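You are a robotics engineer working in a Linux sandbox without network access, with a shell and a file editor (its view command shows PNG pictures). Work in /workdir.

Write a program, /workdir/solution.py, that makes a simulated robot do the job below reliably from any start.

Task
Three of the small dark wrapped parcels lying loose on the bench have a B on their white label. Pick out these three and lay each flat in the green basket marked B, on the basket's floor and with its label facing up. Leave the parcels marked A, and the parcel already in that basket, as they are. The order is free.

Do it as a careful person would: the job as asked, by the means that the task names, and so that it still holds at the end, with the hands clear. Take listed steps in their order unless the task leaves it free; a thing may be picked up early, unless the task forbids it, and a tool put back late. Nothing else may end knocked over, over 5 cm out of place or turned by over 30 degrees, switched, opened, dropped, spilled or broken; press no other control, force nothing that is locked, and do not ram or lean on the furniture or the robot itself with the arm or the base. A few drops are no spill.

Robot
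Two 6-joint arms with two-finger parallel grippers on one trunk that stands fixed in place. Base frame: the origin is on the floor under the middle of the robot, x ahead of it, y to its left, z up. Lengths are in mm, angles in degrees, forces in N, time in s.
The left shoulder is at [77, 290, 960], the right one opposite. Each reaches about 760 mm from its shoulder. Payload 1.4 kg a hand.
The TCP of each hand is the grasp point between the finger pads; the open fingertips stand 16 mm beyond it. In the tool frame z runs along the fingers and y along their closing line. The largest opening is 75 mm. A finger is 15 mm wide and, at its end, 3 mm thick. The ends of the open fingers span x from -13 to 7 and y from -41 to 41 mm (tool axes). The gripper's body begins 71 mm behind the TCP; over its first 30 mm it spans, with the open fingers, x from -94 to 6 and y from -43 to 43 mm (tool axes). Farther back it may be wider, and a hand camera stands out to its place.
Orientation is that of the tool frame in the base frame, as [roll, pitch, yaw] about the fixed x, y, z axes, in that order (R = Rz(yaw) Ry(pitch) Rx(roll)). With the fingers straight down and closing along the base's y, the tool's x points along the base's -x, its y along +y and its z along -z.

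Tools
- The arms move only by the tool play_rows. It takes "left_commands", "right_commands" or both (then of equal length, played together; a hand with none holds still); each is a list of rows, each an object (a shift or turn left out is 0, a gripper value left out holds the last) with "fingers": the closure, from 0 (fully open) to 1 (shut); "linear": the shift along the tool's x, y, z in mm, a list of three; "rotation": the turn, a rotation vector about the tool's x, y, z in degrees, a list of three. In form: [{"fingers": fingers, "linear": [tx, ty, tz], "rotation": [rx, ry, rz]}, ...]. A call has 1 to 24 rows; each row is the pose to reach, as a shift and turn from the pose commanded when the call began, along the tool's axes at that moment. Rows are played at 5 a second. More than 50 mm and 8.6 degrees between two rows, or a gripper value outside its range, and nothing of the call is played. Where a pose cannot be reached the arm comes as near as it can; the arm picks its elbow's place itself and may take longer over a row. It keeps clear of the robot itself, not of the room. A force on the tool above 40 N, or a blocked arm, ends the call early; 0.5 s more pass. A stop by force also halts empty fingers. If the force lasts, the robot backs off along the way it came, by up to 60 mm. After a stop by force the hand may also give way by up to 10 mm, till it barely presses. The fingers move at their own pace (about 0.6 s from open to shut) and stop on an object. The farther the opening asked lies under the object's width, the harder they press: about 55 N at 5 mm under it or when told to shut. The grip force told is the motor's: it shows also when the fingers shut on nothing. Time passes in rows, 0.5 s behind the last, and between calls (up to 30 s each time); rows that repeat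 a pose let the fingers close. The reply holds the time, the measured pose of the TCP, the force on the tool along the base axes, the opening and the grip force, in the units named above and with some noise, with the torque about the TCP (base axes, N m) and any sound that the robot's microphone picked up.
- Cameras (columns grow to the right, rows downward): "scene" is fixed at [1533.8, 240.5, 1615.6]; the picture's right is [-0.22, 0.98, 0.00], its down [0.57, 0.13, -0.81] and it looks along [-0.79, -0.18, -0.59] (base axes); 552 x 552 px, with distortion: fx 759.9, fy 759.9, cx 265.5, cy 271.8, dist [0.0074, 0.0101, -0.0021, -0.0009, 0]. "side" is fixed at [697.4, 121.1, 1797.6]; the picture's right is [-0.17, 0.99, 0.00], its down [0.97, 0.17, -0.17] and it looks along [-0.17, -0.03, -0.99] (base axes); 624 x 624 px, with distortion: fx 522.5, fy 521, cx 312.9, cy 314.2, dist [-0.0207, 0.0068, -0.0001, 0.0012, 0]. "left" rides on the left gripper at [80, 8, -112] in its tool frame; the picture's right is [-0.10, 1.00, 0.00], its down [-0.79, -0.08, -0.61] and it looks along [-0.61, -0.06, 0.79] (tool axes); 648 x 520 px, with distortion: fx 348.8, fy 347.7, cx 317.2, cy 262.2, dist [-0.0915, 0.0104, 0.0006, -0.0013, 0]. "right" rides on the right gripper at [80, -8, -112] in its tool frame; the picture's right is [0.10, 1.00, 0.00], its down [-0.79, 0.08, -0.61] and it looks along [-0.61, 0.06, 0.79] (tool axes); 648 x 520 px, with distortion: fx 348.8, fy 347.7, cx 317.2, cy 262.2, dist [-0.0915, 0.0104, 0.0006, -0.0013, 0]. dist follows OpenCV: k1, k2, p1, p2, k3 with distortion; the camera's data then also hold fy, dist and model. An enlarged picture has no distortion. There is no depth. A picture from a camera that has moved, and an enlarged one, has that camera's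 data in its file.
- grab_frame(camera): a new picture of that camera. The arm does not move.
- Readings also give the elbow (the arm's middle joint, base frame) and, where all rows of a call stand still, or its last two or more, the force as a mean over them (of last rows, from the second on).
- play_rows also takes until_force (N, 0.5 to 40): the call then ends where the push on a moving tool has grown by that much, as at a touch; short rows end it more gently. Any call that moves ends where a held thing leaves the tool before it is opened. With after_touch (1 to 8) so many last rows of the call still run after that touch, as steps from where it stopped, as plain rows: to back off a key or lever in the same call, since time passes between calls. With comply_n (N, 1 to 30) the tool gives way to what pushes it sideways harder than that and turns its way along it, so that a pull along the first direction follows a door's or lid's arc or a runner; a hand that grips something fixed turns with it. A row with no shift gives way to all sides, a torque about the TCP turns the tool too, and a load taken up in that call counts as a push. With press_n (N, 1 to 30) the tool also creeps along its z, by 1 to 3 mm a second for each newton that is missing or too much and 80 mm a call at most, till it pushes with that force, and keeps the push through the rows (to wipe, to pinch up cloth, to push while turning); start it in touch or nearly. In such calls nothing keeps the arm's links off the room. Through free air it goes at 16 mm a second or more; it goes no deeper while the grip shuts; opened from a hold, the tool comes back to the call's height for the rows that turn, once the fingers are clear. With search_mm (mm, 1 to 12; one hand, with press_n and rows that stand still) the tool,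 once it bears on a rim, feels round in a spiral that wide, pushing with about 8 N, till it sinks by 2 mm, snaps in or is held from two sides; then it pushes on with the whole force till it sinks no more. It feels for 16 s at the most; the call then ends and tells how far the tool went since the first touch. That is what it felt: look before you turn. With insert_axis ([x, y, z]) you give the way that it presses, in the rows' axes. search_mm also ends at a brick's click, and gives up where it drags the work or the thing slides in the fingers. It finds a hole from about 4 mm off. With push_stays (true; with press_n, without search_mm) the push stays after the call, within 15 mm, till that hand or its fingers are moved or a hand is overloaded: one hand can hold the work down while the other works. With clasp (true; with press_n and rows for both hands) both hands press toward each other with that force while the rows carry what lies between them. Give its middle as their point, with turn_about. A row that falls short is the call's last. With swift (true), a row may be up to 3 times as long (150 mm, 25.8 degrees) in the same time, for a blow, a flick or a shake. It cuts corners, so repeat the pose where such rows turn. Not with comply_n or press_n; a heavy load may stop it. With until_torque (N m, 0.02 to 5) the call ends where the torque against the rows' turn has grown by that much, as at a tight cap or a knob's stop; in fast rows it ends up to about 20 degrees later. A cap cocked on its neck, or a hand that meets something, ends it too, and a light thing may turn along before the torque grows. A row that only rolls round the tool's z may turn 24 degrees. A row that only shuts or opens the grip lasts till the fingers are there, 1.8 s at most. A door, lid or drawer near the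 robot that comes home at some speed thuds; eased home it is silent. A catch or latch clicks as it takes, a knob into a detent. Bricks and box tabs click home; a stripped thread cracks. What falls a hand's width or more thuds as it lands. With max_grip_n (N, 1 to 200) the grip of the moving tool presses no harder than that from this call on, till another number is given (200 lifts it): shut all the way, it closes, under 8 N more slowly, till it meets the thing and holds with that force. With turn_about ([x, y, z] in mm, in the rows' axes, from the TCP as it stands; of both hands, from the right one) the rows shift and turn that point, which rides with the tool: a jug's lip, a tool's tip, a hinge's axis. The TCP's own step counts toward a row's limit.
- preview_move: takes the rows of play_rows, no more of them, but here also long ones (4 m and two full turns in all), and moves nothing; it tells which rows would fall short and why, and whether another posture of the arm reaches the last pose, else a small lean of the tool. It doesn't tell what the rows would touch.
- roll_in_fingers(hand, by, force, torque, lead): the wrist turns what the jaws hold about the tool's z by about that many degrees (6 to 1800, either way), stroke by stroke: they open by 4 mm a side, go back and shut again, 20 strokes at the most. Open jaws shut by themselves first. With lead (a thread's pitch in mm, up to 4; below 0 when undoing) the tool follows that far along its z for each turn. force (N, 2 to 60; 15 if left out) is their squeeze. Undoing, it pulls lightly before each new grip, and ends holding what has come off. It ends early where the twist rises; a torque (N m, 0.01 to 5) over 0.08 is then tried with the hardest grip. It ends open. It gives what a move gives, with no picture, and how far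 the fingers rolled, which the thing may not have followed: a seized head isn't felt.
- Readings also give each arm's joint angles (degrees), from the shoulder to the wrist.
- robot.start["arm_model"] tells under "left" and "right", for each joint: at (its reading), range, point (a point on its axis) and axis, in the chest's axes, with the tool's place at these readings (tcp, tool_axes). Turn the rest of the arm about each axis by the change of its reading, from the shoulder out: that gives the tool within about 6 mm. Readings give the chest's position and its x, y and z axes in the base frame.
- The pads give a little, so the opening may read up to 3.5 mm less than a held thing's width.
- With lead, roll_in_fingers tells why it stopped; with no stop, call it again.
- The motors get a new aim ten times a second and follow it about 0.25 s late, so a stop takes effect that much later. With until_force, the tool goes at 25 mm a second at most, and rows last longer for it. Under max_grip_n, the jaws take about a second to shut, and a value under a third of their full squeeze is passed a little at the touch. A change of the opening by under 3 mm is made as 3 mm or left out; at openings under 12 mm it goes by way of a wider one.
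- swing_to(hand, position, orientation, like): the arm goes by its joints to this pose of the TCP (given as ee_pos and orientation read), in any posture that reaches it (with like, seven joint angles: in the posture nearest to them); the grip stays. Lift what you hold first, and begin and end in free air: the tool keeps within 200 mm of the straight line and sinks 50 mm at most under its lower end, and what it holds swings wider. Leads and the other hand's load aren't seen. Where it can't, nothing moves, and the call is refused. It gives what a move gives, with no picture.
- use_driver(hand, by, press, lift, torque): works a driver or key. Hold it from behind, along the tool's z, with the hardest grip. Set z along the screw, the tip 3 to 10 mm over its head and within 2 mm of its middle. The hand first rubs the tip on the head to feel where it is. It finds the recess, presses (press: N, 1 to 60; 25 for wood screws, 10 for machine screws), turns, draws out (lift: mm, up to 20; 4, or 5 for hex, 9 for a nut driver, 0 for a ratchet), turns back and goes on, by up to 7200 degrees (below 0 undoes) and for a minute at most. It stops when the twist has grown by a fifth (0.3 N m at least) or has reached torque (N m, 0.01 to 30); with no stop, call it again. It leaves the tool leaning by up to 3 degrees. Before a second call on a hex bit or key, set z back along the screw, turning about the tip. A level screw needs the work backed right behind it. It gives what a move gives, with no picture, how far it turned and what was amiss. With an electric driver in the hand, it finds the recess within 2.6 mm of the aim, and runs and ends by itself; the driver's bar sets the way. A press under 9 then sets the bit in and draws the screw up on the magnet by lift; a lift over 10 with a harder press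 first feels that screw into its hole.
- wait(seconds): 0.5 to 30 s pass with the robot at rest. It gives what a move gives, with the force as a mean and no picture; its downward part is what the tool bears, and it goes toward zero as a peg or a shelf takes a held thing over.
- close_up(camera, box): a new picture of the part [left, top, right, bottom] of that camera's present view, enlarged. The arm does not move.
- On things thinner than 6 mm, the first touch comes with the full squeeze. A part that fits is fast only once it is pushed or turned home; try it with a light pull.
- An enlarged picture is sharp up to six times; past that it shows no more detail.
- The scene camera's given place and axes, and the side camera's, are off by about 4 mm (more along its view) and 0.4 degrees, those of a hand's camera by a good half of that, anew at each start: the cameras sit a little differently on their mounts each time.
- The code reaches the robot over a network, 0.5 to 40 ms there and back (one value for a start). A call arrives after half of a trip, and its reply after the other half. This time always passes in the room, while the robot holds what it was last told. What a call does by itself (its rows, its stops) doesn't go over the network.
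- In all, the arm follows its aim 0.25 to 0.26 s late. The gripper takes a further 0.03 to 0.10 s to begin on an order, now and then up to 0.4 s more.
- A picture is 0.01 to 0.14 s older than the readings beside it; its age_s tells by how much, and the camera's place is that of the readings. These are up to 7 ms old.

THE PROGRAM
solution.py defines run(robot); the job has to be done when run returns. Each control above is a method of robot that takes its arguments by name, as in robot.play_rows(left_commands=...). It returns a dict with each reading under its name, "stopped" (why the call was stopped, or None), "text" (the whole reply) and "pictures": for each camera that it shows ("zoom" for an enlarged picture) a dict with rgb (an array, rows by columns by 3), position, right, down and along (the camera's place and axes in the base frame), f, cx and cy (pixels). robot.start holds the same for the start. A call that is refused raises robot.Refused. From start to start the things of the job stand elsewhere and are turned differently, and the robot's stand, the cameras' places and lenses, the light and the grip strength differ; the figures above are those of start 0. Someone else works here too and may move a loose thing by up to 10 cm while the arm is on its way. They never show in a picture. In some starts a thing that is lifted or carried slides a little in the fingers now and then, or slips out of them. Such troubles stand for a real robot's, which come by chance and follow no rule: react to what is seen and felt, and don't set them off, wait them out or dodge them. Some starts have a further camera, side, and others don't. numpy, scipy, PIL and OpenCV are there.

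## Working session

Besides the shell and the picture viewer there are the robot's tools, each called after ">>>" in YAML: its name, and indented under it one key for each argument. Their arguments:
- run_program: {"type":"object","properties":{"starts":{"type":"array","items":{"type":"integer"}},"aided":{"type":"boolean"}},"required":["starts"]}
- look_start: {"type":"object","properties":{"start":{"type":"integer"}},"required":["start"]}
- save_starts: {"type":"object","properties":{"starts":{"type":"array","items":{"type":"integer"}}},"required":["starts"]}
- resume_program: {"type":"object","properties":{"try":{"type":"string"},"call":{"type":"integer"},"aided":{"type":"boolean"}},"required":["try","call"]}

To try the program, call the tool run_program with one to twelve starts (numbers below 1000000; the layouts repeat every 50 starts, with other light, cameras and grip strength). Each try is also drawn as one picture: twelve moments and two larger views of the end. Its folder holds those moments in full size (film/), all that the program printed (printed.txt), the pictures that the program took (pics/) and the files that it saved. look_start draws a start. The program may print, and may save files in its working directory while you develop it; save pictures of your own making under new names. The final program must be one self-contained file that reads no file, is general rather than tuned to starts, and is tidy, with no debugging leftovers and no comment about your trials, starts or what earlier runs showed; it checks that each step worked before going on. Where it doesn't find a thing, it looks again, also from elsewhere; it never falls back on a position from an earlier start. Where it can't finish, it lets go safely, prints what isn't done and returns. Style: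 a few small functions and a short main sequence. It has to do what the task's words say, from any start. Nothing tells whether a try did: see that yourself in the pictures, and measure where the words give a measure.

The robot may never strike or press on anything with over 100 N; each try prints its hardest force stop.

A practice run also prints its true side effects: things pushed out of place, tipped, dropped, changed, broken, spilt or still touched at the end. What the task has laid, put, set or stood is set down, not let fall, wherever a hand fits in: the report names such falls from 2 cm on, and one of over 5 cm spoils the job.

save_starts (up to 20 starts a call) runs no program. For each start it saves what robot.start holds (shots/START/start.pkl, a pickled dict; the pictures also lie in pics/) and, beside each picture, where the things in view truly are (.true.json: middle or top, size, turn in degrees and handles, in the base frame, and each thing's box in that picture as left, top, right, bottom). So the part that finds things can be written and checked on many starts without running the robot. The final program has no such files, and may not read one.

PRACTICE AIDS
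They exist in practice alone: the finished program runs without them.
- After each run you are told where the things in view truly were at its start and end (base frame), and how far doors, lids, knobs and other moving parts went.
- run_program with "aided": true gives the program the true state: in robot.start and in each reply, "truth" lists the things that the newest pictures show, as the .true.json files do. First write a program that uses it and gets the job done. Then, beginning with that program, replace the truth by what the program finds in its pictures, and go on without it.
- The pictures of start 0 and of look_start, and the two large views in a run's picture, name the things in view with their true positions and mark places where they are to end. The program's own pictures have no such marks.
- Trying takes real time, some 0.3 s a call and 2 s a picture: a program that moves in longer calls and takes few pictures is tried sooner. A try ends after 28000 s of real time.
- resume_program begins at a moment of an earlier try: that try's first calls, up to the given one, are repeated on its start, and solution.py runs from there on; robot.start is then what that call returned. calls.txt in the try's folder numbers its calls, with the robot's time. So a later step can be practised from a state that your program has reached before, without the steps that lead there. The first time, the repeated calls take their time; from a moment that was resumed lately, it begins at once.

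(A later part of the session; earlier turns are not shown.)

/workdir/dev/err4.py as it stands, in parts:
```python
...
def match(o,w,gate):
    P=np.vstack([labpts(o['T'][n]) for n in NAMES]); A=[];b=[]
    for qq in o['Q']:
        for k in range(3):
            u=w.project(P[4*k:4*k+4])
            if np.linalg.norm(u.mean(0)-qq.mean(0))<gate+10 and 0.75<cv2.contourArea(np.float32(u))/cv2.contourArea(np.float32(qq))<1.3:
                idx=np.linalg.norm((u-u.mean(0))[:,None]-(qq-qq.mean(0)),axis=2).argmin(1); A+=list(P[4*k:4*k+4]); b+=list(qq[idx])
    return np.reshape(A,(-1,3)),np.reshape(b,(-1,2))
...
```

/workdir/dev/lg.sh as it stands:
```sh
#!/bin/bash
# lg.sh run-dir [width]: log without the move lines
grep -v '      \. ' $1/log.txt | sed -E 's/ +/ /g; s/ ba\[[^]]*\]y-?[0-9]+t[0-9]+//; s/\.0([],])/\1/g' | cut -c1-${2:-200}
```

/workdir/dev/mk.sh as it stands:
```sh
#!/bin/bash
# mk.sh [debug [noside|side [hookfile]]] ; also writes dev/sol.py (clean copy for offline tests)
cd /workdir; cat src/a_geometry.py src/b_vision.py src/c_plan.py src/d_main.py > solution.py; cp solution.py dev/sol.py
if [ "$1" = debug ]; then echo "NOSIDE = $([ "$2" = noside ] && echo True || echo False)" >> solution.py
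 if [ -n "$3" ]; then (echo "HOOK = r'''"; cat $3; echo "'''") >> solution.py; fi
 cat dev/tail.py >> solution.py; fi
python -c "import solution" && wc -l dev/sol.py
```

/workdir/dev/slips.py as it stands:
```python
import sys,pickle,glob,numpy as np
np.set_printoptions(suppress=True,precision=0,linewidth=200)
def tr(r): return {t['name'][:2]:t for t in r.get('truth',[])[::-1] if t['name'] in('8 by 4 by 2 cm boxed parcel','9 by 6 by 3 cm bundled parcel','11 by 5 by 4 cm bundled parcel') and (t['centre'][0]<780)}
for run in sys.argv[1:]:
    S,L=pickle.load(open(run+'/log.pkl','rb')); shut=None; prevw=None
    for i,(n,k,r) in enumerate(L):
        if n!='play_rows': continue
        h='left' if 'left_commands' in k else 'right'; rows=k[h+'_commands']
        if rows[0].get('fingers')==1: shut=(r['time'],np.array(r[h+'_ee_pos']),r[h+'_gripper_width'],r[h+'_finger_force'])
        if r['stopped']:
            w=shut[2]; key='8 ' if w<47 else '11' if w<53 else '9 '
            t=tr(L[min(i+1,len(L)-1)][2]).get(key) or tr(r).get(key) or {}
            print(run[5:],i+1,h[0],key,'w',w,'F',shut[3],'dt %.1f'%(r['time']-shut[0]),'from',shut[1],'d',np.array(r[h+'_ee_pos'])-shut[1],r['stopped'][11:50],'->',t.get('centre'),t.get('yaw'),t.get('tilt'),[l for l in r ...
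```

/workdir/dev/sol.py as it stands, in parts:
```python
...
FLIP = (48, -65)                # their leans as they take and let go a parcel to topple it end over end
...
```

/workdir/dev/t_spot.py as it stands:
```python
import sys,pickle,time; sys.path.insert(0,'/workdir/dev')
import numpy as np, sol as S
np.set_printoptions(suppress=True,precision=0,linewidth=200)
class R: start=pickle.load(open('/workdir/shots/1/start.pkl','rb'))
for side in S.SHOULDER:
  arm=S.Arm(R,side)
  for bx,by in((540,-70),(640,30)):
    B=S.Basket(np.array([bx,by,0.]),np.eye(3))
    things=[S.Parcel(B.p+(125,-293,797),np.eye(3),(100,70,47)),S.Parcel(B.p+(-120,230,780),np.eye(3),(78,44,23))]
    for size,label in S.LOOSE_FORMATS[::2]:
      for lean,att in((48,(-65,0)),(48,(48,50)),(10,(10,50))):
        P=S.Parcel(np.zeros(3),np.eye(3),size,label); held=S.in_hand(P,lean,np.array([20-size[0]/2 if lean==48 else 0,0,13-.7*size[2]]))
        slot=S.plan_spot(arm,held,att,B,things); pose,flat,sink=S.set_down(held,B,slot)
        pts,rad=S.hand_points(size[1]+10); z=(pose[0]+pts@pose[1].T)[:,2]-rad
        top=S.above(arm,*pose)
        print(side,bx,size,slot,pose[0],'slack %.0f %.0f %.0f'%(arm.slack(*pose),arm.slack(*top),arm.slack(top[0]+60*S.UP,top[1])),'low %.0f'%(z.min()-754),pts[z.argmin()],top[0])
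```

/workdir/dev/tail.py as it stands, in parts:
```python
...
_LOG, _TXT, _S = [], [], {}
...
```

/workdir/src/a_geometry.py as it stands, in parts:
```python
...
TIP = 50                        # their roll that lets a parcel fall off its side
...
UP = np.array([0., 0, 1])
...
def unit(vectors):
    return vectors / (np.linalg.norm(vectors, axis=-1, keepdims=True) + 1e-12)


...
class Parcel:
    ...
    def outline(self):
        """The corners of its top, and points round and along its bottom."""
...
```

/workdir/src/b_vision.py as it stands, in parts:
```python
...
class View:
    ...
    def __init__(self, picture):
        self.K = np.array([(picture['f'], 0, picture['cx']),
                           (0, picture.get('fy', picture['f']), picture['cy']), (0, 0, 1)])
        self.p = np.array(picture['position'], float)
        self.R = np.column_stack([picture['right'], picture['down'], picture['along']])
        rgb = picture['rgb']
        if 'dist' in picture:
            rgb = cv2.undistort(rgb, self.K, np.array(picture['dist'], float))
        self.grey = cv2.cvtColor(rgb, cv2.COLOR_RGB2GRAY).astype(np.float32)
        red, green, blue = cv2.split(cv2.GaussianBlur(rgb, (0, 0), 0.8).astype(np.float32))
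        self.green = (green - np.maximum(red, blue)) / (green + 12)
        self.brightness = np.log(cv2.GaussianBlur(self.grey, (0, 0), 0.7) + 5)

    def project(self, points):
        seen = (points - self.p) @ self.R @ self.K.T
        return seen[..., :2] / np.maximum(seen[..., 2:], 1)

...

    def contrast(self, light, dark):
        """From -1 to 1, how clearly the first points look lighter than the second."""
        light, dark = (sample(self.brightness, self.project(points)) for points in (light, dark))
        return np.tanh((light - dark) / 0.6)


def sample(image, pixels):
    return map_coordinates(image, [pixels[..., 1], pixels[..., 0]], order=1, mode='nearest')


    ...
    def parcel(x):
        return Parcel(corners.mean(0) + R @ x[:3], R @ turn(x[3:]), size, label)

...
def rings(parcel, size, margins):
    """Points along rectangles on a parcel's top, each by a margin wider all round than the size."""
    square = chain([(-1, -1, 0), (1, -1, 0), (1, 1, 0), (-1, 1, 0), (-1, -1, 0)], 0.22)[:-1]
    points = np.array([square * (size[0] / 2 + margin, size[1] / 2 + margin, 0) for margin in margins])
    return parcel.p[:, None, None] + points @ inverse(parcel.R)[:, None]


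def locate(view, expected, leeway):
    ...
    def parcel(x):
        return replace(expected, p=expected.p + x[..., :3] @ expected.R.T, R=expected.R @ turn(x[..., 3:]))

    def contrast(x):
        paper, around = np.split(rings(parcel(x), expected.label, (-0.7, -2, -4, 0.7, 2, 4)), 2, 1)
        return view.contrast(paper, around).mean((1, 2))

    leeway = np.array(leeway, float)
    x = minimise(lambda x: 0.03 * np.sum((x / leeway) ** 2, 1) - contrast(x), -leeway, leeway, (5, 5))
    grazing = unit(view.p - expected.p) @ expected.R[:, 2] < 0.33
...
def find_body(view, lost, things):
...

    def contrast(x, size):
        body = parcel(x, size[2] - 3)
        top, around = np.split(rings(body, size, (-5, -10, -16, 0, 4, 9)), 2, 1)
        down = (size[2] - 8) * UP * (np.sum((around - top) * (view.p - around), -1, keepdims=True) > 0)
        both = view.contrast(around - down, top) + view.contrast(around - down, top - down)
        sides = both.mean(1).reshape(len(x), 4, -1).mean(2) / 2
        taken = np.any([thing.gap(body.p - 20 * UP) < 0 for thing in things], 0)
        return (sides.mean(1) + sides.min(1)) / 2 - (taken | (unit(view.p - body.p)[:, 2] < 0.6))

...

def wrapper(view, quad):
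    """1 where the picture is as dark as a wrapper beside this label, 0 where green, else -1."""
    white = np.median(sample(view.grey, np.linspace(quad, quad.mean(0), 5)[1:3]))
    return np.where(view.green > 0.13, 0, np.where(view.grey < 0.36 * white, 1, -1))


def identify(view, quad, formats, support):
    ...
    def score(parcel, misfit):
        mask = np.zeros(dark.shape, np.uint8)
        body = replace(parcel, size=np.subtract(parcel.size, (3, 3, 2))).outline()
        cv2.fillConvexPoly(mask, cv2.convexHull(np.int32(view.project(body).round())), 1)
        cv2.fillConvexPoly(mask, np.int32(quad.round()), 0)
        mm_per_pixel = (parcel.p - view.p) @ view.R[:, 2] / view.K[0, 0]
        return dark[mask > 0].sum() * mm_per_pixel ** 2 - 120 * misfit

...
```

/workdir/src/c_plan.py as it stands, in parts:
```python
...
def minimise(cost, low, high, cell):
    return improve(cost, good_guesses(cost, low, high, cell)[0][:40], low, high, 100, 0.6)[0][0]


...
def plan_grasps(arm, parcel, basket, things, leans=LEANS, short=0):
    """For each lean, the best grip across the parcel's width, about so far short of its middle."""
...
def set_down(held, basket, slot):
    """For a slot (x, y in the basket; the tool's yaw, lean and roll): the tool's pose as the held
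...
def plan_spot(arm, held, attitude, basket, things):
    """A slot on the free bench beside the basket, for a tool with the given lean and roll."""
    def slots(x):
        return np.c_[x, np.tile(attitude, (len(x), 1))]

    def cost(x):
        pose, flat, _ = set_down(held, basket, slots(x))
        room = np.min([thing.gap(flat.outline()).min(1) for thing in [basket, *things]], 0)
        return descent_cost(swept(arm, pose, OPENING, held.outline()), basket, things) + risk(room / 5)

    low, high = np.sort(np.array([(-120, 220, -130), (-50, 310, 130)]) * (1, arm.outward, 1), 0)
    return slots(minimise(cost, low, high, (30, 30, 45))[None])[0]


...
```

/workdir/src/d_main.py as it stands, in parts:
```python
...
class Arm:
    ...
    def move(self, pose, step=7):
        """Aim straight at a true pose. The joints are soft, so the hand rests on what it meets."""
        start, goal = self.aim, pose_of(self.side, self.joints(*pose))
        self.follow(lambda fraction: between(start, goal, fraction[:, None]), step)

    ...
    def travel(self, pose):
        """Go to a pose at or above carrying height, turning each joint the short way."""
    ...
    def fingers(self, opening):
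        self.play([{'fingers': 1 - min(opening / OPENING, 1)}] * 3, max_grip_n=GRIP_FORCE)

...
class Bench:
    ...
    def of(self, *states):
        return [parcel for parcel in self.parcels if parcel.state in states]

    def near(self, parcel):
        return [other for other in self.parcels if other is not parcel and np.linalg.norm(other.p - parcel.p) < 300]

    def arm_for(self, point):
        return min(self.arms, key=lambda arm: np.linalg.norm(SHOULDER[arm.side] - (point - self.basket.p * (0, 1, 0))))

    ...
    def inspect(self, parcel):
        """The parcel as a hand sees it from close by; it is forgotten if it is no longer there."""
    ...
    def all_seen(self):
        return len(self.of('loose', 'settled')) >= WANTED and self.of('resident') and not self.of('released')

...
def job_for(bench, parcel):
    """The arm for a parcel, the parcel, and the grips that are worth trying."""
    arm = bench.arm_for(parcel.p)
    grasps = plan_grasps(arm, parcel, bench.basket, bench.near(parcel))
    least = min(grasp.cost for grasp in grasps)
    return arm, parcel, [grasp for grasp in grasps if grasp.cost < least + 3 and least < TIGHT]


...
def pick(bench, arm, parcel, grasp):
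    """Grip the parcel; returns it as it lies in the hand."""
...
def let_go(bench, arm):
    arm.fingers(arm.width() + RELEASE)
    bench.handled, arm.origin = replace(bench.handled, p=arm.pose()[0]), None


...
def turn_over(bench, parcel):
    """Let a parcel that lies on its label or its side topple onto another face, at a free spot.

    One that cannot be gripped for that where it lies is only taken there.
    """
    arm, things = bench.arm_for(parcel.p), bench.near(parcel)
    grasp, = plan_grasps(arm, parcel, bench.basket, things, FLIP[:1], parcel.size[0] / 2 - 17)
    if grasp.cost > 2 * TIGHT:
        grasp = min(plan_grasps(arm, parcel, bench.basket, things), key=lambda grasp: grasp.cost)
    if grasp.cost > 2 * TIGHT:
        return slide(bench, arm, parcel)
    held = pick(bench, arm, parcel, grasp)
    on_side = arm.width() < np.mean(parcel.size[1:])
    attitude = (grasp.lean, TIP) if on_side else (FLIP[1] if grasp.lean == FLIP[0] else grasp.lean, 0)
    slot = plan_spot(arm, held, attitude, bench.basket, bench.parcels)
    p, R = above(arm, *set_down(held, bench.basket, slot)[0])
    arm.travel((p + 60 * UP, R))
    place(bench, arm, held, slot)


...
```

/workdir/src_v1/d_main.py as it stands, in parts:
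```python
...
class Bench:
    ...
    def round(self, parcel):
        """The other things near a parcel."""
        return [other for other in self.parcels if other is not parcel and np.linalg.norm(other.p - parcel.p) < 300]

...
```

View /workdir/dev/v1.png

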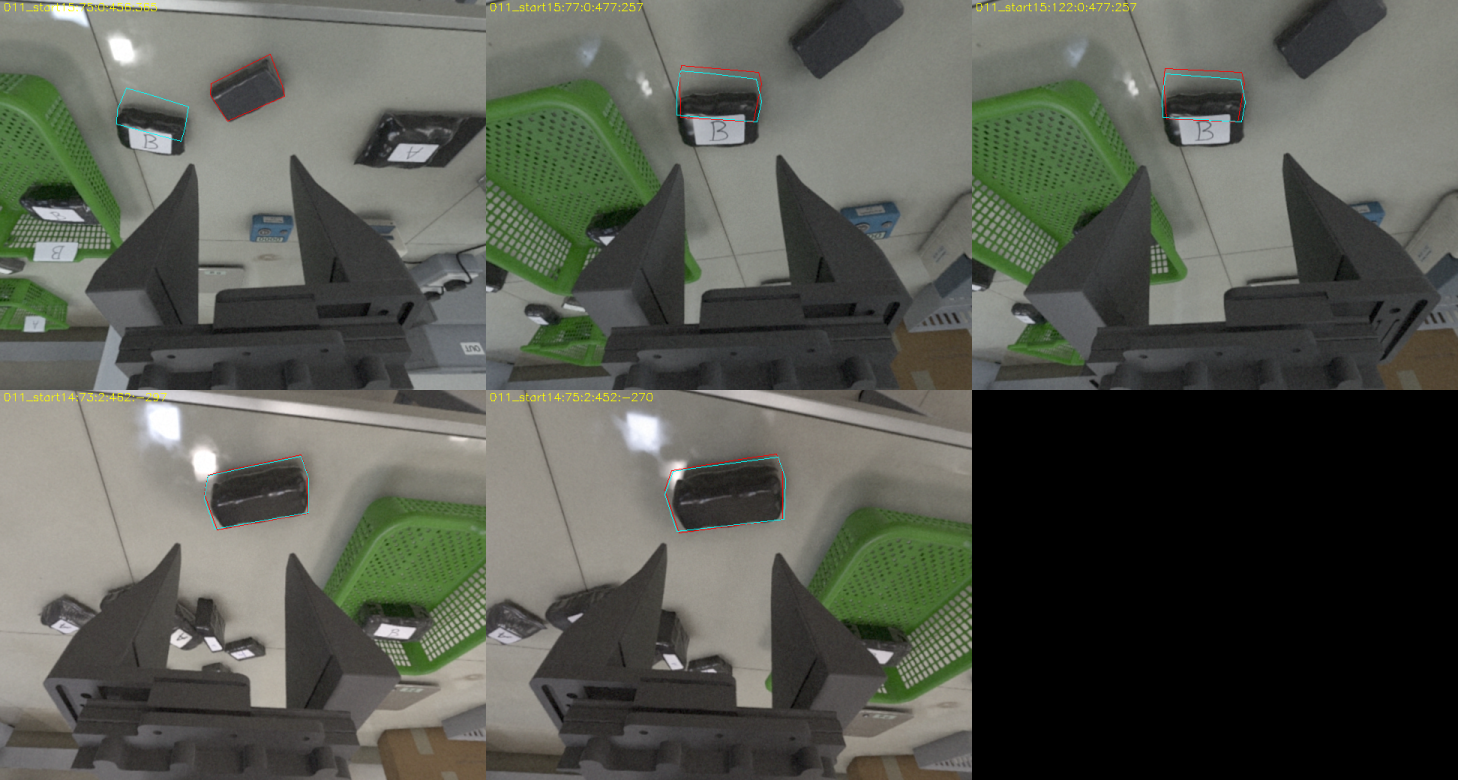

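```bash
cd /workdir && python - <<'EOF'
def sub(path, old, new, n=1):
    s = open(path).read(); assert s.count(old) >= 1, (path, old); open(path, 'w').write(s.replace(old, new, n))
A, B, C, D = ('src/a_geometry.py', 'src/b_vision.py', 'src/c_plan.py', 'src/d_main.py')
sub(B, "        self.brightness = np.log(cv2.GaussianBlur(self.grey, (0, 0), 0.7) + 5)\n", "")
s=open(B).read()
a,b=s.index("    def contrast(self, light, dark):"),s.index("def sample(")
s=s[:a]+'''    def hull(self, points):
        """The polygon that covers these points in the picture."""
        return cv2.convexHull(np.int32(self.project(points).round()))


'''+s[b:]
s=s.replace('''        paper, around = np.split(rings(parcel(x), expected.label, (-0.7, -2, -4, 0.7, 2, 4)), 2, 1)
        return view.contrast(paper, around).mean((1, 2))

    leeway = np.array(leeway, float)
''','''        bright = sample(brightness, view.project(rings(parcel(x), expected.label, (-0.7, -2, -4, 0.7, 2, 4))))
        return np.tanh((bright[:, :3] - bright[:, 3:]) / 0.6).mean((1, 2))

    brightness, leeway = np.log(cv2.GaussianBlur(view.grey, (0, 0), 0.7) + 5), np.array(leeway, float)
''')
a,b=s.index("    def contrast(x, size):"),s.index("def wrapper(")
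s=s[:a]+'''    def match(x, size):
        top, around = np.split(rings(parcel(x, size[2] - 3), size, (-4, -8, -12, 0, 4, 9)), 2, 1)
        down = (size[2] - 8) * UP * (np.sum((around - top) * (view.p - around), -1, keepdims=True) > 0)
        top, side, around = (sample(dark, view.project(points)) for points in (top, top - down, around - down))
        sides = ((top + side) / 2 - around).mean(1).reshape(len(x), 4, -1).mean(2)
        return (sides.mean(1) + sides.min(1)) / 2 - (unit(view.p - parcel(x, 0).p)[:, 2] < 0.6)

    dark = np.float32((view.grey < 0.5 * np.percentile(view.grey, 80)) & (view.green < 0.13))
    for thing in things:
        if (thing.p - view.p) @ view.R[:, 2] > 100:
            cv2.fillConvexPoly(dark, view.hull(thing.outline()), 0)
    dark, reach = cv2.GaussianBlur(dark, (0, 0), 1.5), np.array([130, 130, 90])
    fits = [(minimise(lambda x: -match(x, size), -reach, reach, (20, 20, 45)), size)
            for size in (lost.size, np.take(lost.size, (0, 2, 1)))]
    x, size = max(fits, key=lambda fit: match(fit[0][None], fit[1]))
    return parcel(x, lost.size[2]) if match(x[None], size) > 0.65 else None


'''+s[b:]
s=s.replace("cv2.fillConvexPoly(mask, cv2.convexHull(np.int32(view.project(body).round())), 1)","cv2.fillConvexPoly(mask, view.hull(body), 1)")
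open(B,'w').write(s)
sub(C,"np.array([(-120, 220, -130), (-50, 310, 130)]) * (1, arm.outward, 1)","np.array([(-120, 220, -30), (-50, 310, 130)]) * (1, arm.outward, arm.outward)")
sub(D,"attitude = (grasp.lean, TIP) if on_side","attitude = (grasp.lean, -TIP * arm.outward) if on_side")
EOF
dev/mk.sh debug side dev/hook_flip.py; OMP_NUM_THREADS=1 python dev/t_spot.py | grep -e -65;  OMP_NUM_THREADS=1 python dev/t_body.py 011_start15:75:0:456:365 011_start15:77:0:477:257 011_start14:73:2:462:-297 011_start14:75:2:452:-270 009_start5:185:2:490:-367 009_start5:191:2:650:-367 009_start5:148:2:490:-367 009_start5:191:0:650:-367 009_start5:173:1:480:-130 009_start5:176:0:480:-30 | paste - - - -
```

```text
1143 dev/sol.py
left 540 (78, 44, 23) [-50. 310. 113. -65.   0.] [479. 266. 815.] slack 15 15 15 low -0 [-93.  54. -54.] [479. 266. 920.]
left 540 (109, 50, 42) [-50. 310. 115. -65.   0.] [474. 275. 849.] slack 14 14 14 low 33 [-93.  57. -54.] [474. 275. 920.]
left 640 (78, 44, 23) [-50. 310. 120. -65.   0.] [576. 364. 815.] slack 15 15 15 low -0 [-93.  54. -54.] [576. 364. 920.]
left 640 (109, 50, 42) [-50. 310. 121. -65.   0.] [570. 373. 849.] slack 15 15 15 low 33 [-93.  57. -54.] [570. 373. 920.]
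right 540 (78, 44, 23) [-120. -310. -126.  -65.    0.] [ 404. -402.  815.] slack 16 16 5 low -0 [-93.  54. -54.] [ 404. -402.  920.]
right 540 (109, 50, 42) [-120. -310. -127.  -65.    0.] [ 396. -411.  849.] slack 16 16 5 low 33 [-93.  57. -54.] [ 396. -411.  920.]
right 640 (78, 44, 23) [-120. -310. -109.  -65.    0.] [ 511. -306.  815.] slack 15 15 5 low -0 [-93.  54. -54.] [ 511. -306.  920.]
right 640 (109, 50, 42) [-120. -310. -110.  -65.    0.] [ 506. -317.  849.] slack 15 15 5 low 33 [-93.  57. -54.] [ 506. -317.  920.]
011_start15:75:0:456:365	    [-10.7   2.8 -59.7] 0.77	    [-19.6   4.4 -68.9] 0.64	(array([445.3, 367.8, 773. ]), np.float64(-59.737030040333835)) 0.8s
011_start15:77:0:477:257	    [-33.5 109.2 -77.8] 0.49	    [ 2.7 -4.6 70.6] 0.67	(array([479.7, 252.4, 773. ]), np.float64(70.55126442598394)) 0.8s
011_start14:73:2:462:-297	    [-11.8  26.4 -71.1] 0.78	    [-14.6  26.2 -68.5] 0.73	(array([ 450.2, -270.6,  792. ]), np.float64(-71.07898066198564)) 0.8s
011_start14:75:2:452:-270	    [ -1.3   0.3 -70.8] 0.75	    [ -4.1   1.3 -72.8] 0.67	(array([ 450.7, -269.7,  792. ]), np.float64(-70.75374679413845)) 0.8s
009_start5:185:2:490:-367	    [-75.9  -6.4  47. ] 0.81	    [-80.8  -6.1  44.5] 0.74	(array([ 414.1, -373.4,  792. ]), np.float64(46.99044624128619)) 0.8s
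009_start5:191:2:650:-367	    [ 13.2 -18.1 -14.2] 0.39	    [  1.4 -14.2 -13.9] 0.42	None 0.7s
009_start5:148:2:490:-367	    [-9.4 -2.3 43.3] 0.49	    [-38.9  11.3  43.3] 0.42	None 0.8s
009_start5:191:0:650:-367	    [109.3  66.3 -63.7] 0.42	    [88.7 90.7 34.9] 0.55	None 0.8s
009_start5:173:1:480:-130	    [-11.3  -2.2  -1.2] 0.52	    [103.7  99.5  82.2] 0.46	None 0.8s
009_start5:176:0:480:-30	    [130.  -46.2  47.7] 0.37	    [111.1 -35.8  74. ] 0.50	None 0.8s
```

```bash
cd /workdir && sed -i 's/match(x\[None\], size) > 0.65/match(x[None], size) > 0.6/' src/b_vision.py && cat > dev/hook_flip.py <<'EOF'
# test harness: the first parcel handled is turned over on purpose, and the program ends once it is label up again
_hn = handle_next
ROUNDS = 6
def handle_next(bench):
    if _S.get('hooked'):
        if bench.all_seen(): raise KeyboardInterrupt
        return _hn(bench)
    ps = sorted(bench.of('loose'), key=lambda p: p.size)
    k = int(bench.robot.start['right_ee_pos'][1] * 10) % 3
    for parcel in ps[k:] + ps[:k]:
        arm = bench.arm_for(parcel.p)
        if MODE == 'flip' and plan_grasps(arm, parcel, bench.basket, bench.near(parcel), FLIP[:1], parcel.size[0] / 2 - 20)[0].cost < 8:
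            parcel = bench.inspect(parcel); parcel.state = 'tumbled'
            turn_over(bench, parcel); _S['hooked'] = 1
            return
        if MODE == 'side' and job_for(bench, parcel)[2]:
            arm, parcel, grasps = job_for(bench, bench.inspect(parcel)); g = min(grasps, key=lambda g: g.cost)
            held = pick(bench, arm, parcel, g)
            slot = plan_spot(arm, held, (g.lean, -76 * arm.outward), bench.basket, bench.parcels)
            p, R = set_down(held, bench.basket, slot)[0]
            arm.travel((p * (1, 1, 0) + 930 * UP, R)); arm.move((p * (1, 1, 0) + 812 * UP, R)); arm.fingers(75); let_go(bench, arm)
            arm.move((p * (1, 1, 0) + 812 * UP - 70 * R[:, 2], R)); arm.move((p * (1, 1, 0) + 930 * UP - 70 * R[:, 2], R), 20); _S['hooked'] = 1
            return
    raise KeyboardInterrupt
EOF
(echo "MODE='flip'"; cat dev/hook_flip.py) > dev/h1.py; (echo "MODE='side'"; cat dev/hook_flip.py) > dev/h2.py; dev/mk.sh debug side dev/h1.py
```

```text
1143 dev/sol.py
```

>>> run_program:
  starts: [15,16,17,18]
  aided: true

```text
start 15: the program ran to its end; ended at 169 s after 110 calls; force stops 0; side effects: none; picture: runs/012_start15/film.png
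truly, at the start (base frame, mm): 8 by 4 by 2 cm boxed parcel middle [430.0, 263.0, 762.0], turned -116.0 degrees; basket middle [590.0, 30.0, 800.0], turned -90.0 degrees; 9 by 6 by 3 cm bundled parcel middle [515.0, 241.0, 767.0], turned 80.0 degrees; 11 by 5 by 4 cm bundled parcel middle [491.0, -254.0, 771.0], turned 127.0 degrees
truly, at the end (base frame, mm): 8 by 4 by 2 cm boxed parcel middle [456.0, 348.0, 762.0], turned 122.0 degrees; basket middle [590.0, 30.0, 800.0], turned -90.0 degrees; 9 by 6 by 3 cm bundled parcel middle [515.0, 241.0, 767.0], turned 80.0 degrees; 11 by 5 by 4 cm bundled parcel middle [491.0, -254.0, 771.0], turned 127.0 degrees; unsealed soft mailer middle [520.0, 618.0, 765.0], turned -90.0 degrees; parcel counter add key middle [749.0, 424.0, 781.0], slid to -0.0 (shut 0.0, open 2.0); parcel counter clear key middle [749.0, 464.0, 781.0], slid to -0.0 (shut 0.0, open 2.0); 13 by 7 by 5 cm bundled parcel middle [675.0, 66.0, 778.0], turned -90.0 degrees
truly, parts that move: parcel counter add key slides from 0 (shut) to 2 (open) mm: -0 at the start, -0 to -0 on the way, -0 at the end; parcel counter clear key slides from 0 (shut) to 2 (open) mm: -0 at the start, -0 to -0 on the way, -0 at the end; label printer print key slides from 0 (shut) to 2 (open) mm: -0 at the start, -0 to -0 on the way, -0 at the end; label printer power key slides from 0 (shut) to 2 (open) mm: -0 at the start, -0 to -0 on the way, -0 at the end

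start 16: the program ran to its end; ended at 369 s after 234 calls; force stops 0; side effects: parcel on the floor; picture: runs/012_start16/film.png
truly, at the start (base frame, mm): 8 by 4 by 2 cm boxed parcel middle [464.0, 260.0, 762.0], turned 78.0 degrees; basket middle [590.0, -70.0, 800.0], turned -90.0 degrees; 9 by 6 by 3 cm bundled parcel middle [616.0, 287.0, 767.0], turned 89.0 degrees; 11 by 5 by 4 cm bundled parcel middle [544.0, -302.0, 771.0], turned 136.0 degrees; unsealed soft mailer middle [520.0, 518.0, 765.0], turned -90.0 degrees; 13 by 7 by 5 cm bundled parcel middle [675.0, -34.0, 778.0], turned -90.0 degrees
truly, at the end (base frame, mm): 8 by 4 by 2 cm boxed parcel middle [373.0, -205.0, 12.0], turned 107.0 degrees; basket middle [590.0, -70.0, 800.0], turned -90.0 degrees; 9 by 6 by 3 cm bundled parcel middle [616.0, 287.0, 767.0], turned 89.0 degrees; 11 by 5 by 4 cm bundled parcel middle [530.0, -121.0, 775.0], turned -159.0 degrees; unsealed soft mailer middle [520.0, 518.0, 765.0], turned -90.0 degrees
truly, parts that move: parcel counter add key slides from 0 (shut) to 2 (open) mm: -0 at the start, -0 to -0 on the way, -0 at the end; parcel counter clear key slides from 0 (shut) to 2 (open) mm: -0 at the start, -0 to -0 on the way, -0 at the end; label printer print key slides from 0 (shut) to 2 (open) mm: -0 at the start, -0 to -0 on the way, -0 at the end; label printer power key slides from 0 (shut) to 2 (open) mm: -0 at the start, -0 to -0 on the way, -0 at the end; label printer lid turns from 0 (shut) to 105 (open) degrees: -0 at the start, -0 to -0 on the way, -0 at the end; top pedestal drawer slides from 0 (shut) to 455 (open) mm: 0 at the start, 0 to 0 on the way, 0 at the end
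Trying again: the parcel slipped out.
Trying again: the parcel slipped out.
Trying again: the parcel slipped out.
Trying again: the parcel slipped out.
Not done: 3 of the parcels marked B not seen flat and label up in the basket.

start 17: the program ran to its end; ended at 172 s after 106 calls; force stops 0; side effects: 11 by 5 by 4 cm bundled parcel was let fall 2 cm into its place; picture: runs/012_start17/film.png
truly, at the start (base frame, mm): 8 by 4 by 2 cm boxed parcel middle [421.0, 226.0, 762.0], turned -37.0 degrees; basket middle [590.0, 30.0, 800.0], turned -90.0 degrees; 9 by 6 by 3 cm bundled parcel middle [545.0, 219.0, 767.0], turned 160.0 degrees; 11 by 5 by 4 cm bundled parcel middle [530.0, -331.0, 771.0], turned -62.0 degrees; 13 by 7 by 5 cm bundled parcel middle [675.0, 66.0, 778.0], turned -90.0 degrees
truly, at the end (base frame, mm): 8 by 4 by 2 cm boxed parcel middle [421.0, 226.0, 762.0], turned -37.0 degrees; basket middle [590.0, 30.0, 800.0], turned -90.0 degrees; 9 by 6 by 3 cm bundled parcel middle [545.0, 219.0, 767.0], turned 160.0 degrees; 11 by 5 by 4 cm bundled parcel middle [456.0, -336.0, 771.0], turned 64.0 degrees; 13 by 6 by 4 cm bundled parcel middle [676.0, -391.0, 772.0], turned -62.0 degrees; unsealed soft mailer middle [520.0, 618.0, 765.0], turned -90.0 degrees; 10 by 3 by 7 cm boxed parcel middle [716.0, -263.0, 783.0], turned -160.0 degrees; 11 by 7 by 5 cm bundled parcel middle [738.0, -325.0, 779.0], turned -143.0 degrees; 11 by 7 by 3 cm soft parcel middle [782.0, -364.0, 763.0], turned -133.0 degrees
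truly, parts that move: parcel counter add key slides from 0 (shut) to 2 (open) mm: -0 at the start, -0 to -0 on the way, -0 at the end; parcel counter clear key slides from 0 (shut) to 2 (open) mm: -0 at the start, -0 to -0 on the way, -0 at the end; label printer print key slides from 0 (shut) to 2 (open) mm: -0 at the start, -0 to -0 on the way, -0 at the end

start 18: the program ran to its end; ended at 174 s after 108 calls; force stops 0; side effects: 11 by 5 by 4 cm bundled parcel was let fall 3 cm into its place; picture: runs/012_start18/film.png
truly, at the start (base frame, mm): 8 by 4 by 2 cm boxed parcel middle [568.0, 221.0, 762.0], turned 157.0 degrees; basket middle [640.0, -20.0, 800.0], turned -90.0 degrees; 9 by 6 by 3 cm bundled parcel middle [716.0, 271.0, 767.0], turned 136.0 degrees; 11 by 5 by 4 cm bundled parcel middle [498.0, -317.0, 771.0], turned 65.0 degrees; unsealed soft mailer middle [570.0, 568.0, 765.0], turned -90.0 degrees
truly, at the end (base frame, mm): 8 by 4 by 2 cm boxed parcel middle [568.0, 221.0, 762.0], turned 157.0 degrees; basket middle [640.0, -20.0, 800.0], turned -90.0 degrees; 9 by 6 by 3 cm bundled parcel middle [716.0, 271.0, 767.0], turned 136.0 degrees; 11 by 5 by 4 cm bundled parcel middle [486.0, -383.0, 771.0], turned 52.0 degrees; 13 by 6 by 4 cm bundled parcel middle [726.0, -441.0, 772.0], turned -62.0 degrees; unsealed soft mailer middle [570.0, 568.0, 765.0], turned -90.0 degrees; 10 by 3 by 7 cm boxed parcel middle [766.0, -313.0, 783.0], turned -160.0 degrees; 11 by 7 by 5 cm bundled parcel middle [788.0, -375.0, 779.0], turned -143.0 degrees
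truly, parts that move: parcel counter add key slides from 0 (shut) to 2 (open) mm: -0 at the start, -0 to -0 on the way, -0 at the end; parcel counter clear key slides from 0 (shut) to 2 (open) mm: -0 at the start, -0 to -0 on the way, -0 at the end; label printer print key slides from 0 (shut) to 2 (open) mm: -0 at the start, -0 to -0 on the way, -0 at the end; label printer power key slides from 0 (shut) to 2 (open) mm: -0 at the start, -0 to -0 on the way, -0 at the end; label printer lid turns from 0 (shut) to 105 (open) degrees: -0 at the start, -0 to -0 on the way, -0 at the end
```

```bash
cd /workdir && python dev/slips.py runs/011_start13 runs/012*; dev/lg.sh runs/012_start16 200 | grep -v -E ' look | note ' | head -24; grep -n -B6 -A3 'left the tool\|held thing' runs/012_start16/log.txt | cut -c1-230 | grep -v 'note\|survey' | head -60
```

```text
011_start13 28 l 9  w 58.7 F 17.0 dt 3.1 from [560. 163. 768.] d [-6.  4. 24.] row 7 (left hand): the held thing left  -> [573.0, 170.0, 767.0] 30.0 0 []
012_start16 29 l 8  w 45.3 F 19.5 dt 4.0 from [462. 230. 770.] d [-3.  1. 30.] row 7 (left hand): the held thing left  -> [467.0, 259.0, 762.0] 71.0 0 []
012_start16 51 l 8  w 43.5 F 19.6 dt 4.1 from [460. 234. 770.] d [-2.  1. 33.] row 6 (left hand): the held thing left  -> [465.0, 258.0, 762.0] 70.0 0 []
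012_start16 75 l 8  w 43.7 F 18.5 dt 3.5 from [458. 230. 770.] d [-4.  1. 30.] row 6 (left hand): the held thing left  -> [461.0, 260.0, 762.0] 68.0 0 []
012_start16 166 l 8  w 44.4 F 17.9 dt 16.9 from [468. 263. 765.] d [ -2. -30. 128.] row 3 (left hand): the held thing left  -> [373.0, -205.0, 12.0] 107.0 0 ['heard: thud, thud']
 16 21 survey B[580.2 -69.4] <resident 131 [660.2 -40. 799.4] y88 t0> <loose 109 [ 533.5 -303.1 792. ] y136 t0 m0.6> <loose 78 [448.8 265.7 775.3] y76 t0 m2.5> <loose 86 [601.8 288.6 786. ] y88 t0 m1.
 28 36 pick 8 [468, 260, 762]y75t0 9 [616, 287, 767]y89t0 11[544, -302, 771]y136t0 [16s]
 28 36 plan_spot [-120. 275.4 98.4 -65. 0. ] 
 29 40 !! turn_over the parcel slipped out 8 [467, 259, 762]y71t0 9 [616, 287, 767]y89t0 11[544, -302, 771]y136t0
 40 52 survey B[580.2 -69.4] <resident 131 [660.2 -40. 799.4] y88 t0> <loose 109 [ 532.8 -302.7 788.6] y136 t0 m1.1> <loose 78 [452.2 265.2 775.4] y69 t0 m2.6> <loose 86 [602.1 288.6 786. ] y89 t0 m1.
 50 66 pick 8 [466, 259, 762]y71t0 9 [616, 287, 767]y89t0 11[544, -302, 771]y136t0 [16s]
 50 66 plan_spot [-120. 276.9 98.4 -65. 0. ] 
 51 70 !! turn_over the parcel slipped out 8 [465, 258, 762]y70t0 9 [616, 287, 767]y89t0 11[544, -302, 771]y136t0
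 62 83 survey B[580.2 -69.4] <resident 131 [660.2 -40. 799.4] y88 t0> <loose 109 [ 532.7 -302.9 788.5] y136 t0 m1.3> <loose 78 [449.4 265.5 776. ] y68 t0 m2.6> <loose 86 [601.7 289. 785.9] y89 t0 m1.4
 74 98 pick 8 [465, 259, 762]y70t0 9 [616, 287, 767]y89t0 11[544, -302, 771]y136t0 [16s]
 74 98 plan_spot [-120. 275.6 98.1 -65. 0. ] 
 75 102 !! turn_over the parcel slipped out 8 [461, 260, 762]y68t0 9 [616, 287, 767]y89t0 11[544, -302, 771]y136t0
 86 114 survey B[580.2 -69.4] <resident 131 [660.2 -40. 799.4] y88 t0> <loose 109 [ 532.7 -302.8 788.6] y136 t0 m1.4> <loose 78 [445.8 267.8 776. ] y66 t0 m2.6> <loose 86 [602. 289.4 786.5] y89 t0 m1.
 97 128 pick 8 [460, 261, 762]y67t0 9 [616, 287, 767]y89t0 11[544, -302, 771]y136t0 [16s]
 97 128 plan_spot [-120. 273.5 98. -65. 0. ] 
 102 138 locate NONE 
 102 138 check_hold was [-24. 0. 18.6] -132 now [-24. 0. 18.6] -132 UNSEEN 
 109 147 place [456.2 232.3 813.6] <released 78 [460.1 204.1 777. ] y-82 t0> [17s]
 109 147 turn_over [49s]
 143 211 survey B[580.2 -69.4] <resident 131 [660.2 -40. 799.4] y88 t0> <loose 109 [ 532.7 -302.1 791.5] y136 t0 m0.9> <loose 86 [602.7 289.5 786.2] y89 t0 m2.1> others [(779, -365), (506, 499), (692,
 146 217 find_body <tumbled 78 [453.8 234.8 773. ] y87 t0> 
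 148 219 find_body <tumbled 78 [454.9 236.1 773. ] y84 t0> 
 156 232 pick 8 [471, 231, 762]y-94t180 9 [616, 287, 767]y89t0 11[544, -302, 771]y136t0 [14s]
 156 232 plan_spot [-120. 275.7 99.1 -65. 0. ] 
29-  25    31      . l 1 [9.9 1.  8.6]  [456.5, 233.0, 801.6] F [-3.2, 1.4, 1.9] w 71.1 0.1  
30-  26    32      . l 1 [ 1.2 -2.5 -1. ]  [459.8, 230.3, 801.2] F [-2.0, 1.9, 1.3] w 71.1 0.0  
31-  27    33      . l 5 [25.3  2.4 21.9]  [458.9, 231.3, 769.7] F [-6.1, 3.3, 5.0] w 70.8 0.0  
32-  28    36      . l 3 1.0  [462.2, 230.0, 769.6] F [-3.3, 1.6, 3.2] w 45.3 19.5  
33-  28    36 pick 8 [468.0, 260.0, 762.0]y75t0 ba[590.0, -70.0, 800.0]y-90t0 9 [616.0, 287.0, 767.0]y89t0 11[544.0, -302.0, 771.0]y136t0 [16s]
34-  28    36 plan_spot [-120.   275.4   98.4  -65.     0. ] 
35:  29    40      . l 7 [-32.1  -5.9 -27.1]  [458.9, 230.6, 800.1] F [-2.8, 2.1, 1.0] w 11.7 0.0 stopped in row 7 (left hand): the held thing left the tool; the commanded pose is now the measured one 
36-  29    40 !! turn_over the parcel slipped out 8 [467.0, 259.0, 762.0]y71t0 ba[590.0, -70.0, 800.0]y-90t0 9 [616.0, 287.0, 767.0]y89t0 11[544.0, -302.0, 771.0]y136t0
37-  30    41      . l 3 0.7  [459.0, 230.4, 800.3] F [0.4, 0.4, 0.8] w 21.6 0.1  
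38-  31    43      . l 6 [-30.7  -2.4 -26.7]  [455.9, 232.0, 835.4] F [-2.6, 1.6, -2.1] w 21.6 0.0  
--
56-  47    61 look left d[0. 0. 0.] err[ 0.1 -1.   1.3  0.9  1.1  2.7 -6.8  3.9  0.3] agree None 
57-  48    62      . l 1 [10.   1.3  8.6]  [458.2, 233.8, 802.2] F [0.2, -1.0, 0.8] w 70.2 0.0  
58-  49    64      . l 5 [25.4  3.  21.9]  [457.7, 235.0, 770.1] F [-4.5, 2.1, 3.6] w 70.2 0.0  
59-  50    66      . l 3 1.0  [460.0, 234.0, 769.8] F [-1.7, -0.2, 2.1] w 43.5 19.6  
60-  50    66 pick 8 [466.0, 259.0, 762.0]y71t0 ba[590.0, -70.0, 800.0]y-90t0 9 [616.0, 287.0, 767.0]y89t0 11[544.0, -302.0, 771.0]y136t0 [16s]
61-  50    66 plan_spot [-120.   276.9   98.4  -65.     0. ] 
62:  51    70      . l 6 [-32.3  -3.1 -25.8]  [457.7, 235.1, 802.5] F [-3.9, 2.8, 1.5] w 7.1 0.1 stopped in row 6 (left hand): the held thing left the tool; the commanded pose is now the measured one 
63-  51    70 !! turn_over the parcel slipped out 8 [465.0, 258.0, 762.0]y70t0 ba[590.0, -70.0, 800.0]y-90t0 9 [616.0, 287.0, 767.0]y89t0 11[544.0, -302.0, 771.0]y136t0
64-  52    72      . l 3 0.8  [457.5, 235.1, 802.6] F [-0.8, 0.6, 0.2] w 17.0 0.0  
65-  53    73      . l 6 [-30.6  -2.3 -26.7]  [453.7, 235.9, 837.5] F [1.9, -0.6, -0.9] w 17.0 0.1  
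--
85-  71    93      . l 1 [9.9 1.  8.6]  [457.8, 229.3, 805.0] F [-1.9, 1.1, 2.6] w 69.7 0.1  
86-  72    94      . l 1 [1.1 2.5 1.3]  [456.3, 230.2, 803.3] F [-2.0, 0.4, 1.7] w 69.7 0.2  
87-  73    96      . l 5 [25.3  2.5 21.9]  [456.7, 230.2, 769.9] F [-1.4, 0.3, 1.7] w 69.7 0.0  
88-  74    98      . l 3 1.0  [457.5, 230.2, 769.6] F [-0.9, -0.4, 2.1] w 43.7 18.5  
89-  74    98 pick 8 [465.0, 259.0, 762.0]y70t0 ba[590.0, -70.0, 800.0]y-90t0 9 [616.0, 287.0, 767.0]y89t0 11[544.0, -302.0, 771.0]y136t0 [16s]
90-  74    98 plan_spot [-120.   275.6   98.1  -65.     0. ] 
91:  75   102      . l 6 [-30.8  -4.  -26.2]  [453.9, 231.5, 799.1] F [-2.2, 0.8, 0.5] w 24.2 0.1 stopped in row 6 (left hand): the held thing left the tool; the commanded pose is now the measured one 
92-  75   102 !! turn_over the parcel slipped out 8 [461.0, 260.0, 762.0]y68t0 ba[590.0, -70.0, 800.0]y-90t0 9 [616.0, 287.0, 767.0]y89t0 11[544.0, -302.0, 771.0]y136t0
93-  76   103      . l 3 0.5  [452.9, 231.6, 799.1] F [-1.9, 2.0, -0.3] w 34.3 0.1  
94-  77   104      . l 6 [-30.6  -1.4 -26.6]  [450.2, 232.6, 832.7] F [0.2, 0.5, -1.7] w 34.3 0.0  
--
198- 162   245 look left d[ 1.9 -3.9 -0.5] err[ 0.4 -1.2 -0.2  2.8  1.3  2.9 -5.1  0.8 -9. ] agree (136, 148) 
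199- 162   245 locate NONE 
200- 162   245 check_hold was [-24.3  -0.   18.9] -132 now [-24.3  -0.   18.9] -132 UNSEEN 
201- 163   246      . l 1 [-1.5  1.3 -4. ]  [465.6, 231.9, 913.7] F [4.6, 2.9, -1.7] w 43.2 19.6  
202- 164   247      . l 1 [ 1.5  0.7 -1.4]  [464.7, 232.3, 913.5] F [3.7, 1.8, -1.3] w 43.2 19.8  
203- 165   248      . l 1 [ 2.  -0.1 -1. ]  [464.2, 231.9, 913.5] F [1.9, 0.7, -2.1] w 43.2 20.0  
204: 166   249      . l 4 [-41.   -0.1  20.5]  [466.2, 232.8, 893.1] F [-4.3, -3.8, 1.6] w 29.4 0.1 stopped in row 3 (left hand): the held thing left the tool; the commanded pose is now the measured one 
205- 166   249 !! place the parcel slipped out 8 [310.0, 89.0, 62.0]y42t134 ba[590.0, -70.0, 800.0]y-90t0 9 [616.0, 287.0, 767.0]y89t0 11[544.0, -302.0, 771.0]y136t0
206- 166   249 !! turn_over the parcel slipped out 8 [310.0, 89.0, 62.0]y42t134 ba[590.0, -70.0, 800.0]y-90t0 9 [616.0, 287.0, 767.0]y89t0 11[544.0, -302.0, 771.0]y136t0
207- 167   251      . l 3 0.5  [465.2, 232.0, 893.3] F [-2.6, -0.4, 0.6] w 39.1 0.0  
```

View /workdir/runs/012_start16/film.png

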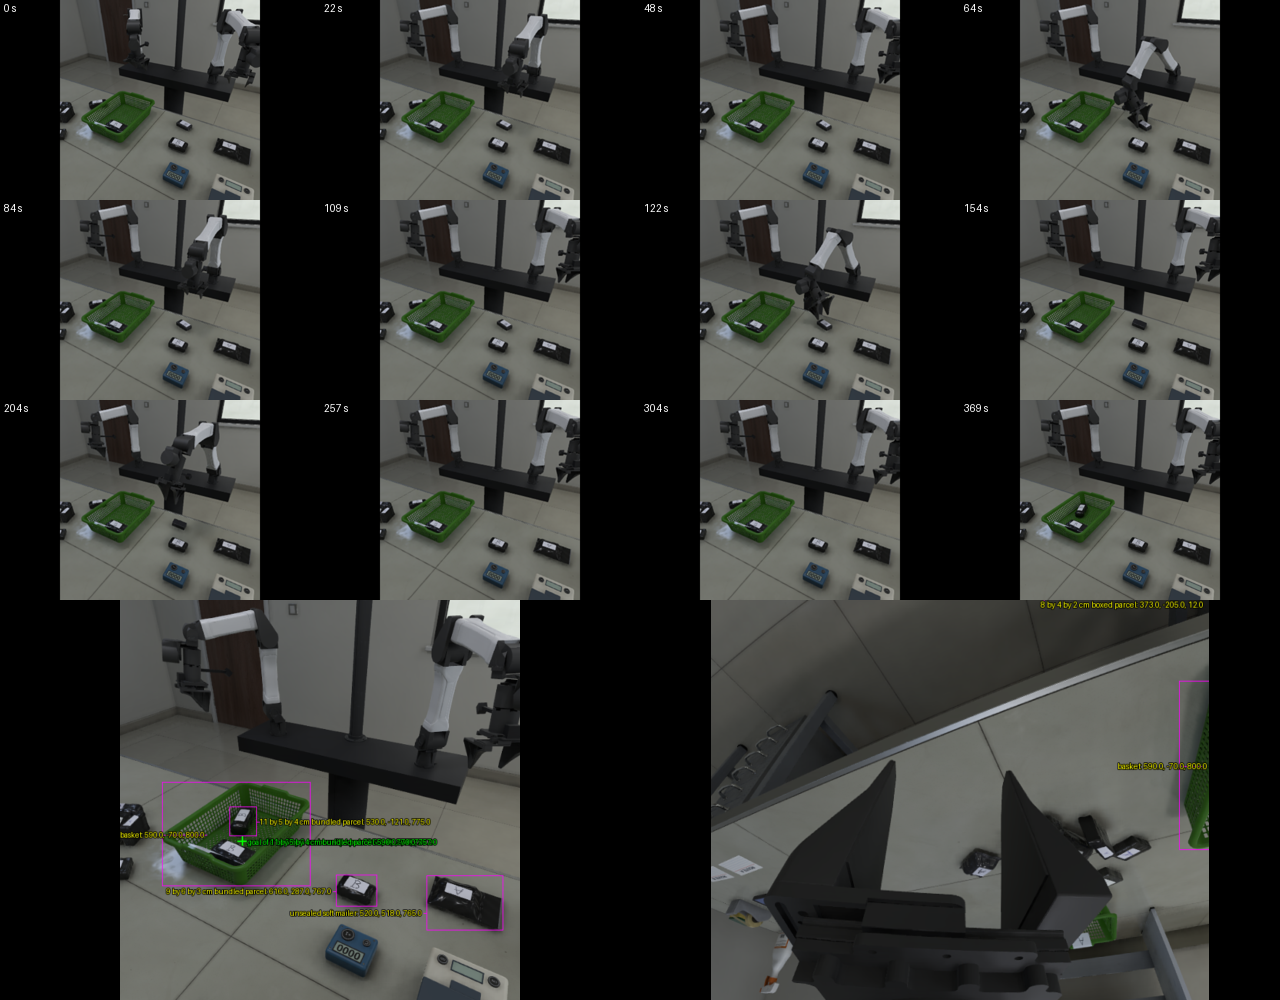

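```bash
cd /workdir && (echo "MODE='flip'; GRIP_FORCE=45"; cat dev/hook_flip.py) > dev/h3.py; dev/mk.sh debug side dev/h3.py
```

```text
1143 dev/sol.py
```

>>> run_program:
  starts: [16]
  aided: true

```text
start 16: the program ran to its end; ended at 493 s after 298 calls; force stops 0; side effects: parcel tipped; inbound parcel tipped; picture: runs/013_start16/film.png
truly, at the start (base frame, mm): 8 by 4 by 2 cm boxed parcel middle [464.0, 260.0, 762.0], turned 78.0 degrees; basket middle [590.0, -70.0, 800.0], turned -90.0 degrees; 9 by 6 by 3 cm bundled parcel middle [616.0, 287.0, 767.0], turned 89.0 degrees; 11 by 5 by 4 cm bundled parcel middle [544.0, -302.0, 771.0], turned 136.0 degrees; unsealed soft mailer middle [520.0, 518.0, 765.0], turned -90.0 degrees; 13 by 7 by 5 cm bundled parcel middle [675.0, -34.0, 778.0], turned -90.0 degrees
truly, at the end (base frame, mm): 8 by 4 by 2 cm boxed parcel middle [660.0, 204.0, 762.0], turned -12.0 degrees; basket middle [590.0, -70.0, 800.0], turned -90.0 degrees; 9 by 6 by 3 cm bundled parcel middle [460.0, 280.0, 767.0], turned 117.0 degrees; 11 by 5 by 4 cm bundled parcel middle [544.0, -302.0, 771.0], turned 136.0 degrees; unsealed soft mailer middle [520.0, 518.0, 765.0], turned -90.0 degrees
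truly, parts that move: parcel counter add key slides from 0 (shut) to 2 (open) mm: -0 at the start, -0 to -0 on the way, -0 at the end; parcel counter clear key slides from 0 (shut) to 2 (open) mm: -0 at the start, -0 to -0 on the way, -0 at the end; label printer print key slides from 0 (shut) to 2 (open) mm: -0 at the start, -0 to -0 on the way, -0 at the end; label printer power key slides from 0 (shut) to 2 (open) mm: -0 at the start, -0 to -0 on the way, -0 at the end; label printer lid turns from 0 (shut) to 105 (open) degrees: -0 at the start, -0 to -0 on the way, -0 at the end; top pedestal drawer slides from 0 (shut) to 455 (open) mm: 0 at the start, 0 to 0 on the way, 0 at the end; parcel scale tare button slides from 0 (shut) to 2 (open) mm: -0 at the start, -0 to -0 on the way, -0 at the end
Trying again: the parcel slipped out.
Trying again: the parcel slipped out.
Trying again: the parcel slipped out.
Not done: 3 of the parcels marked B not seen flat and label up in the basket.
```

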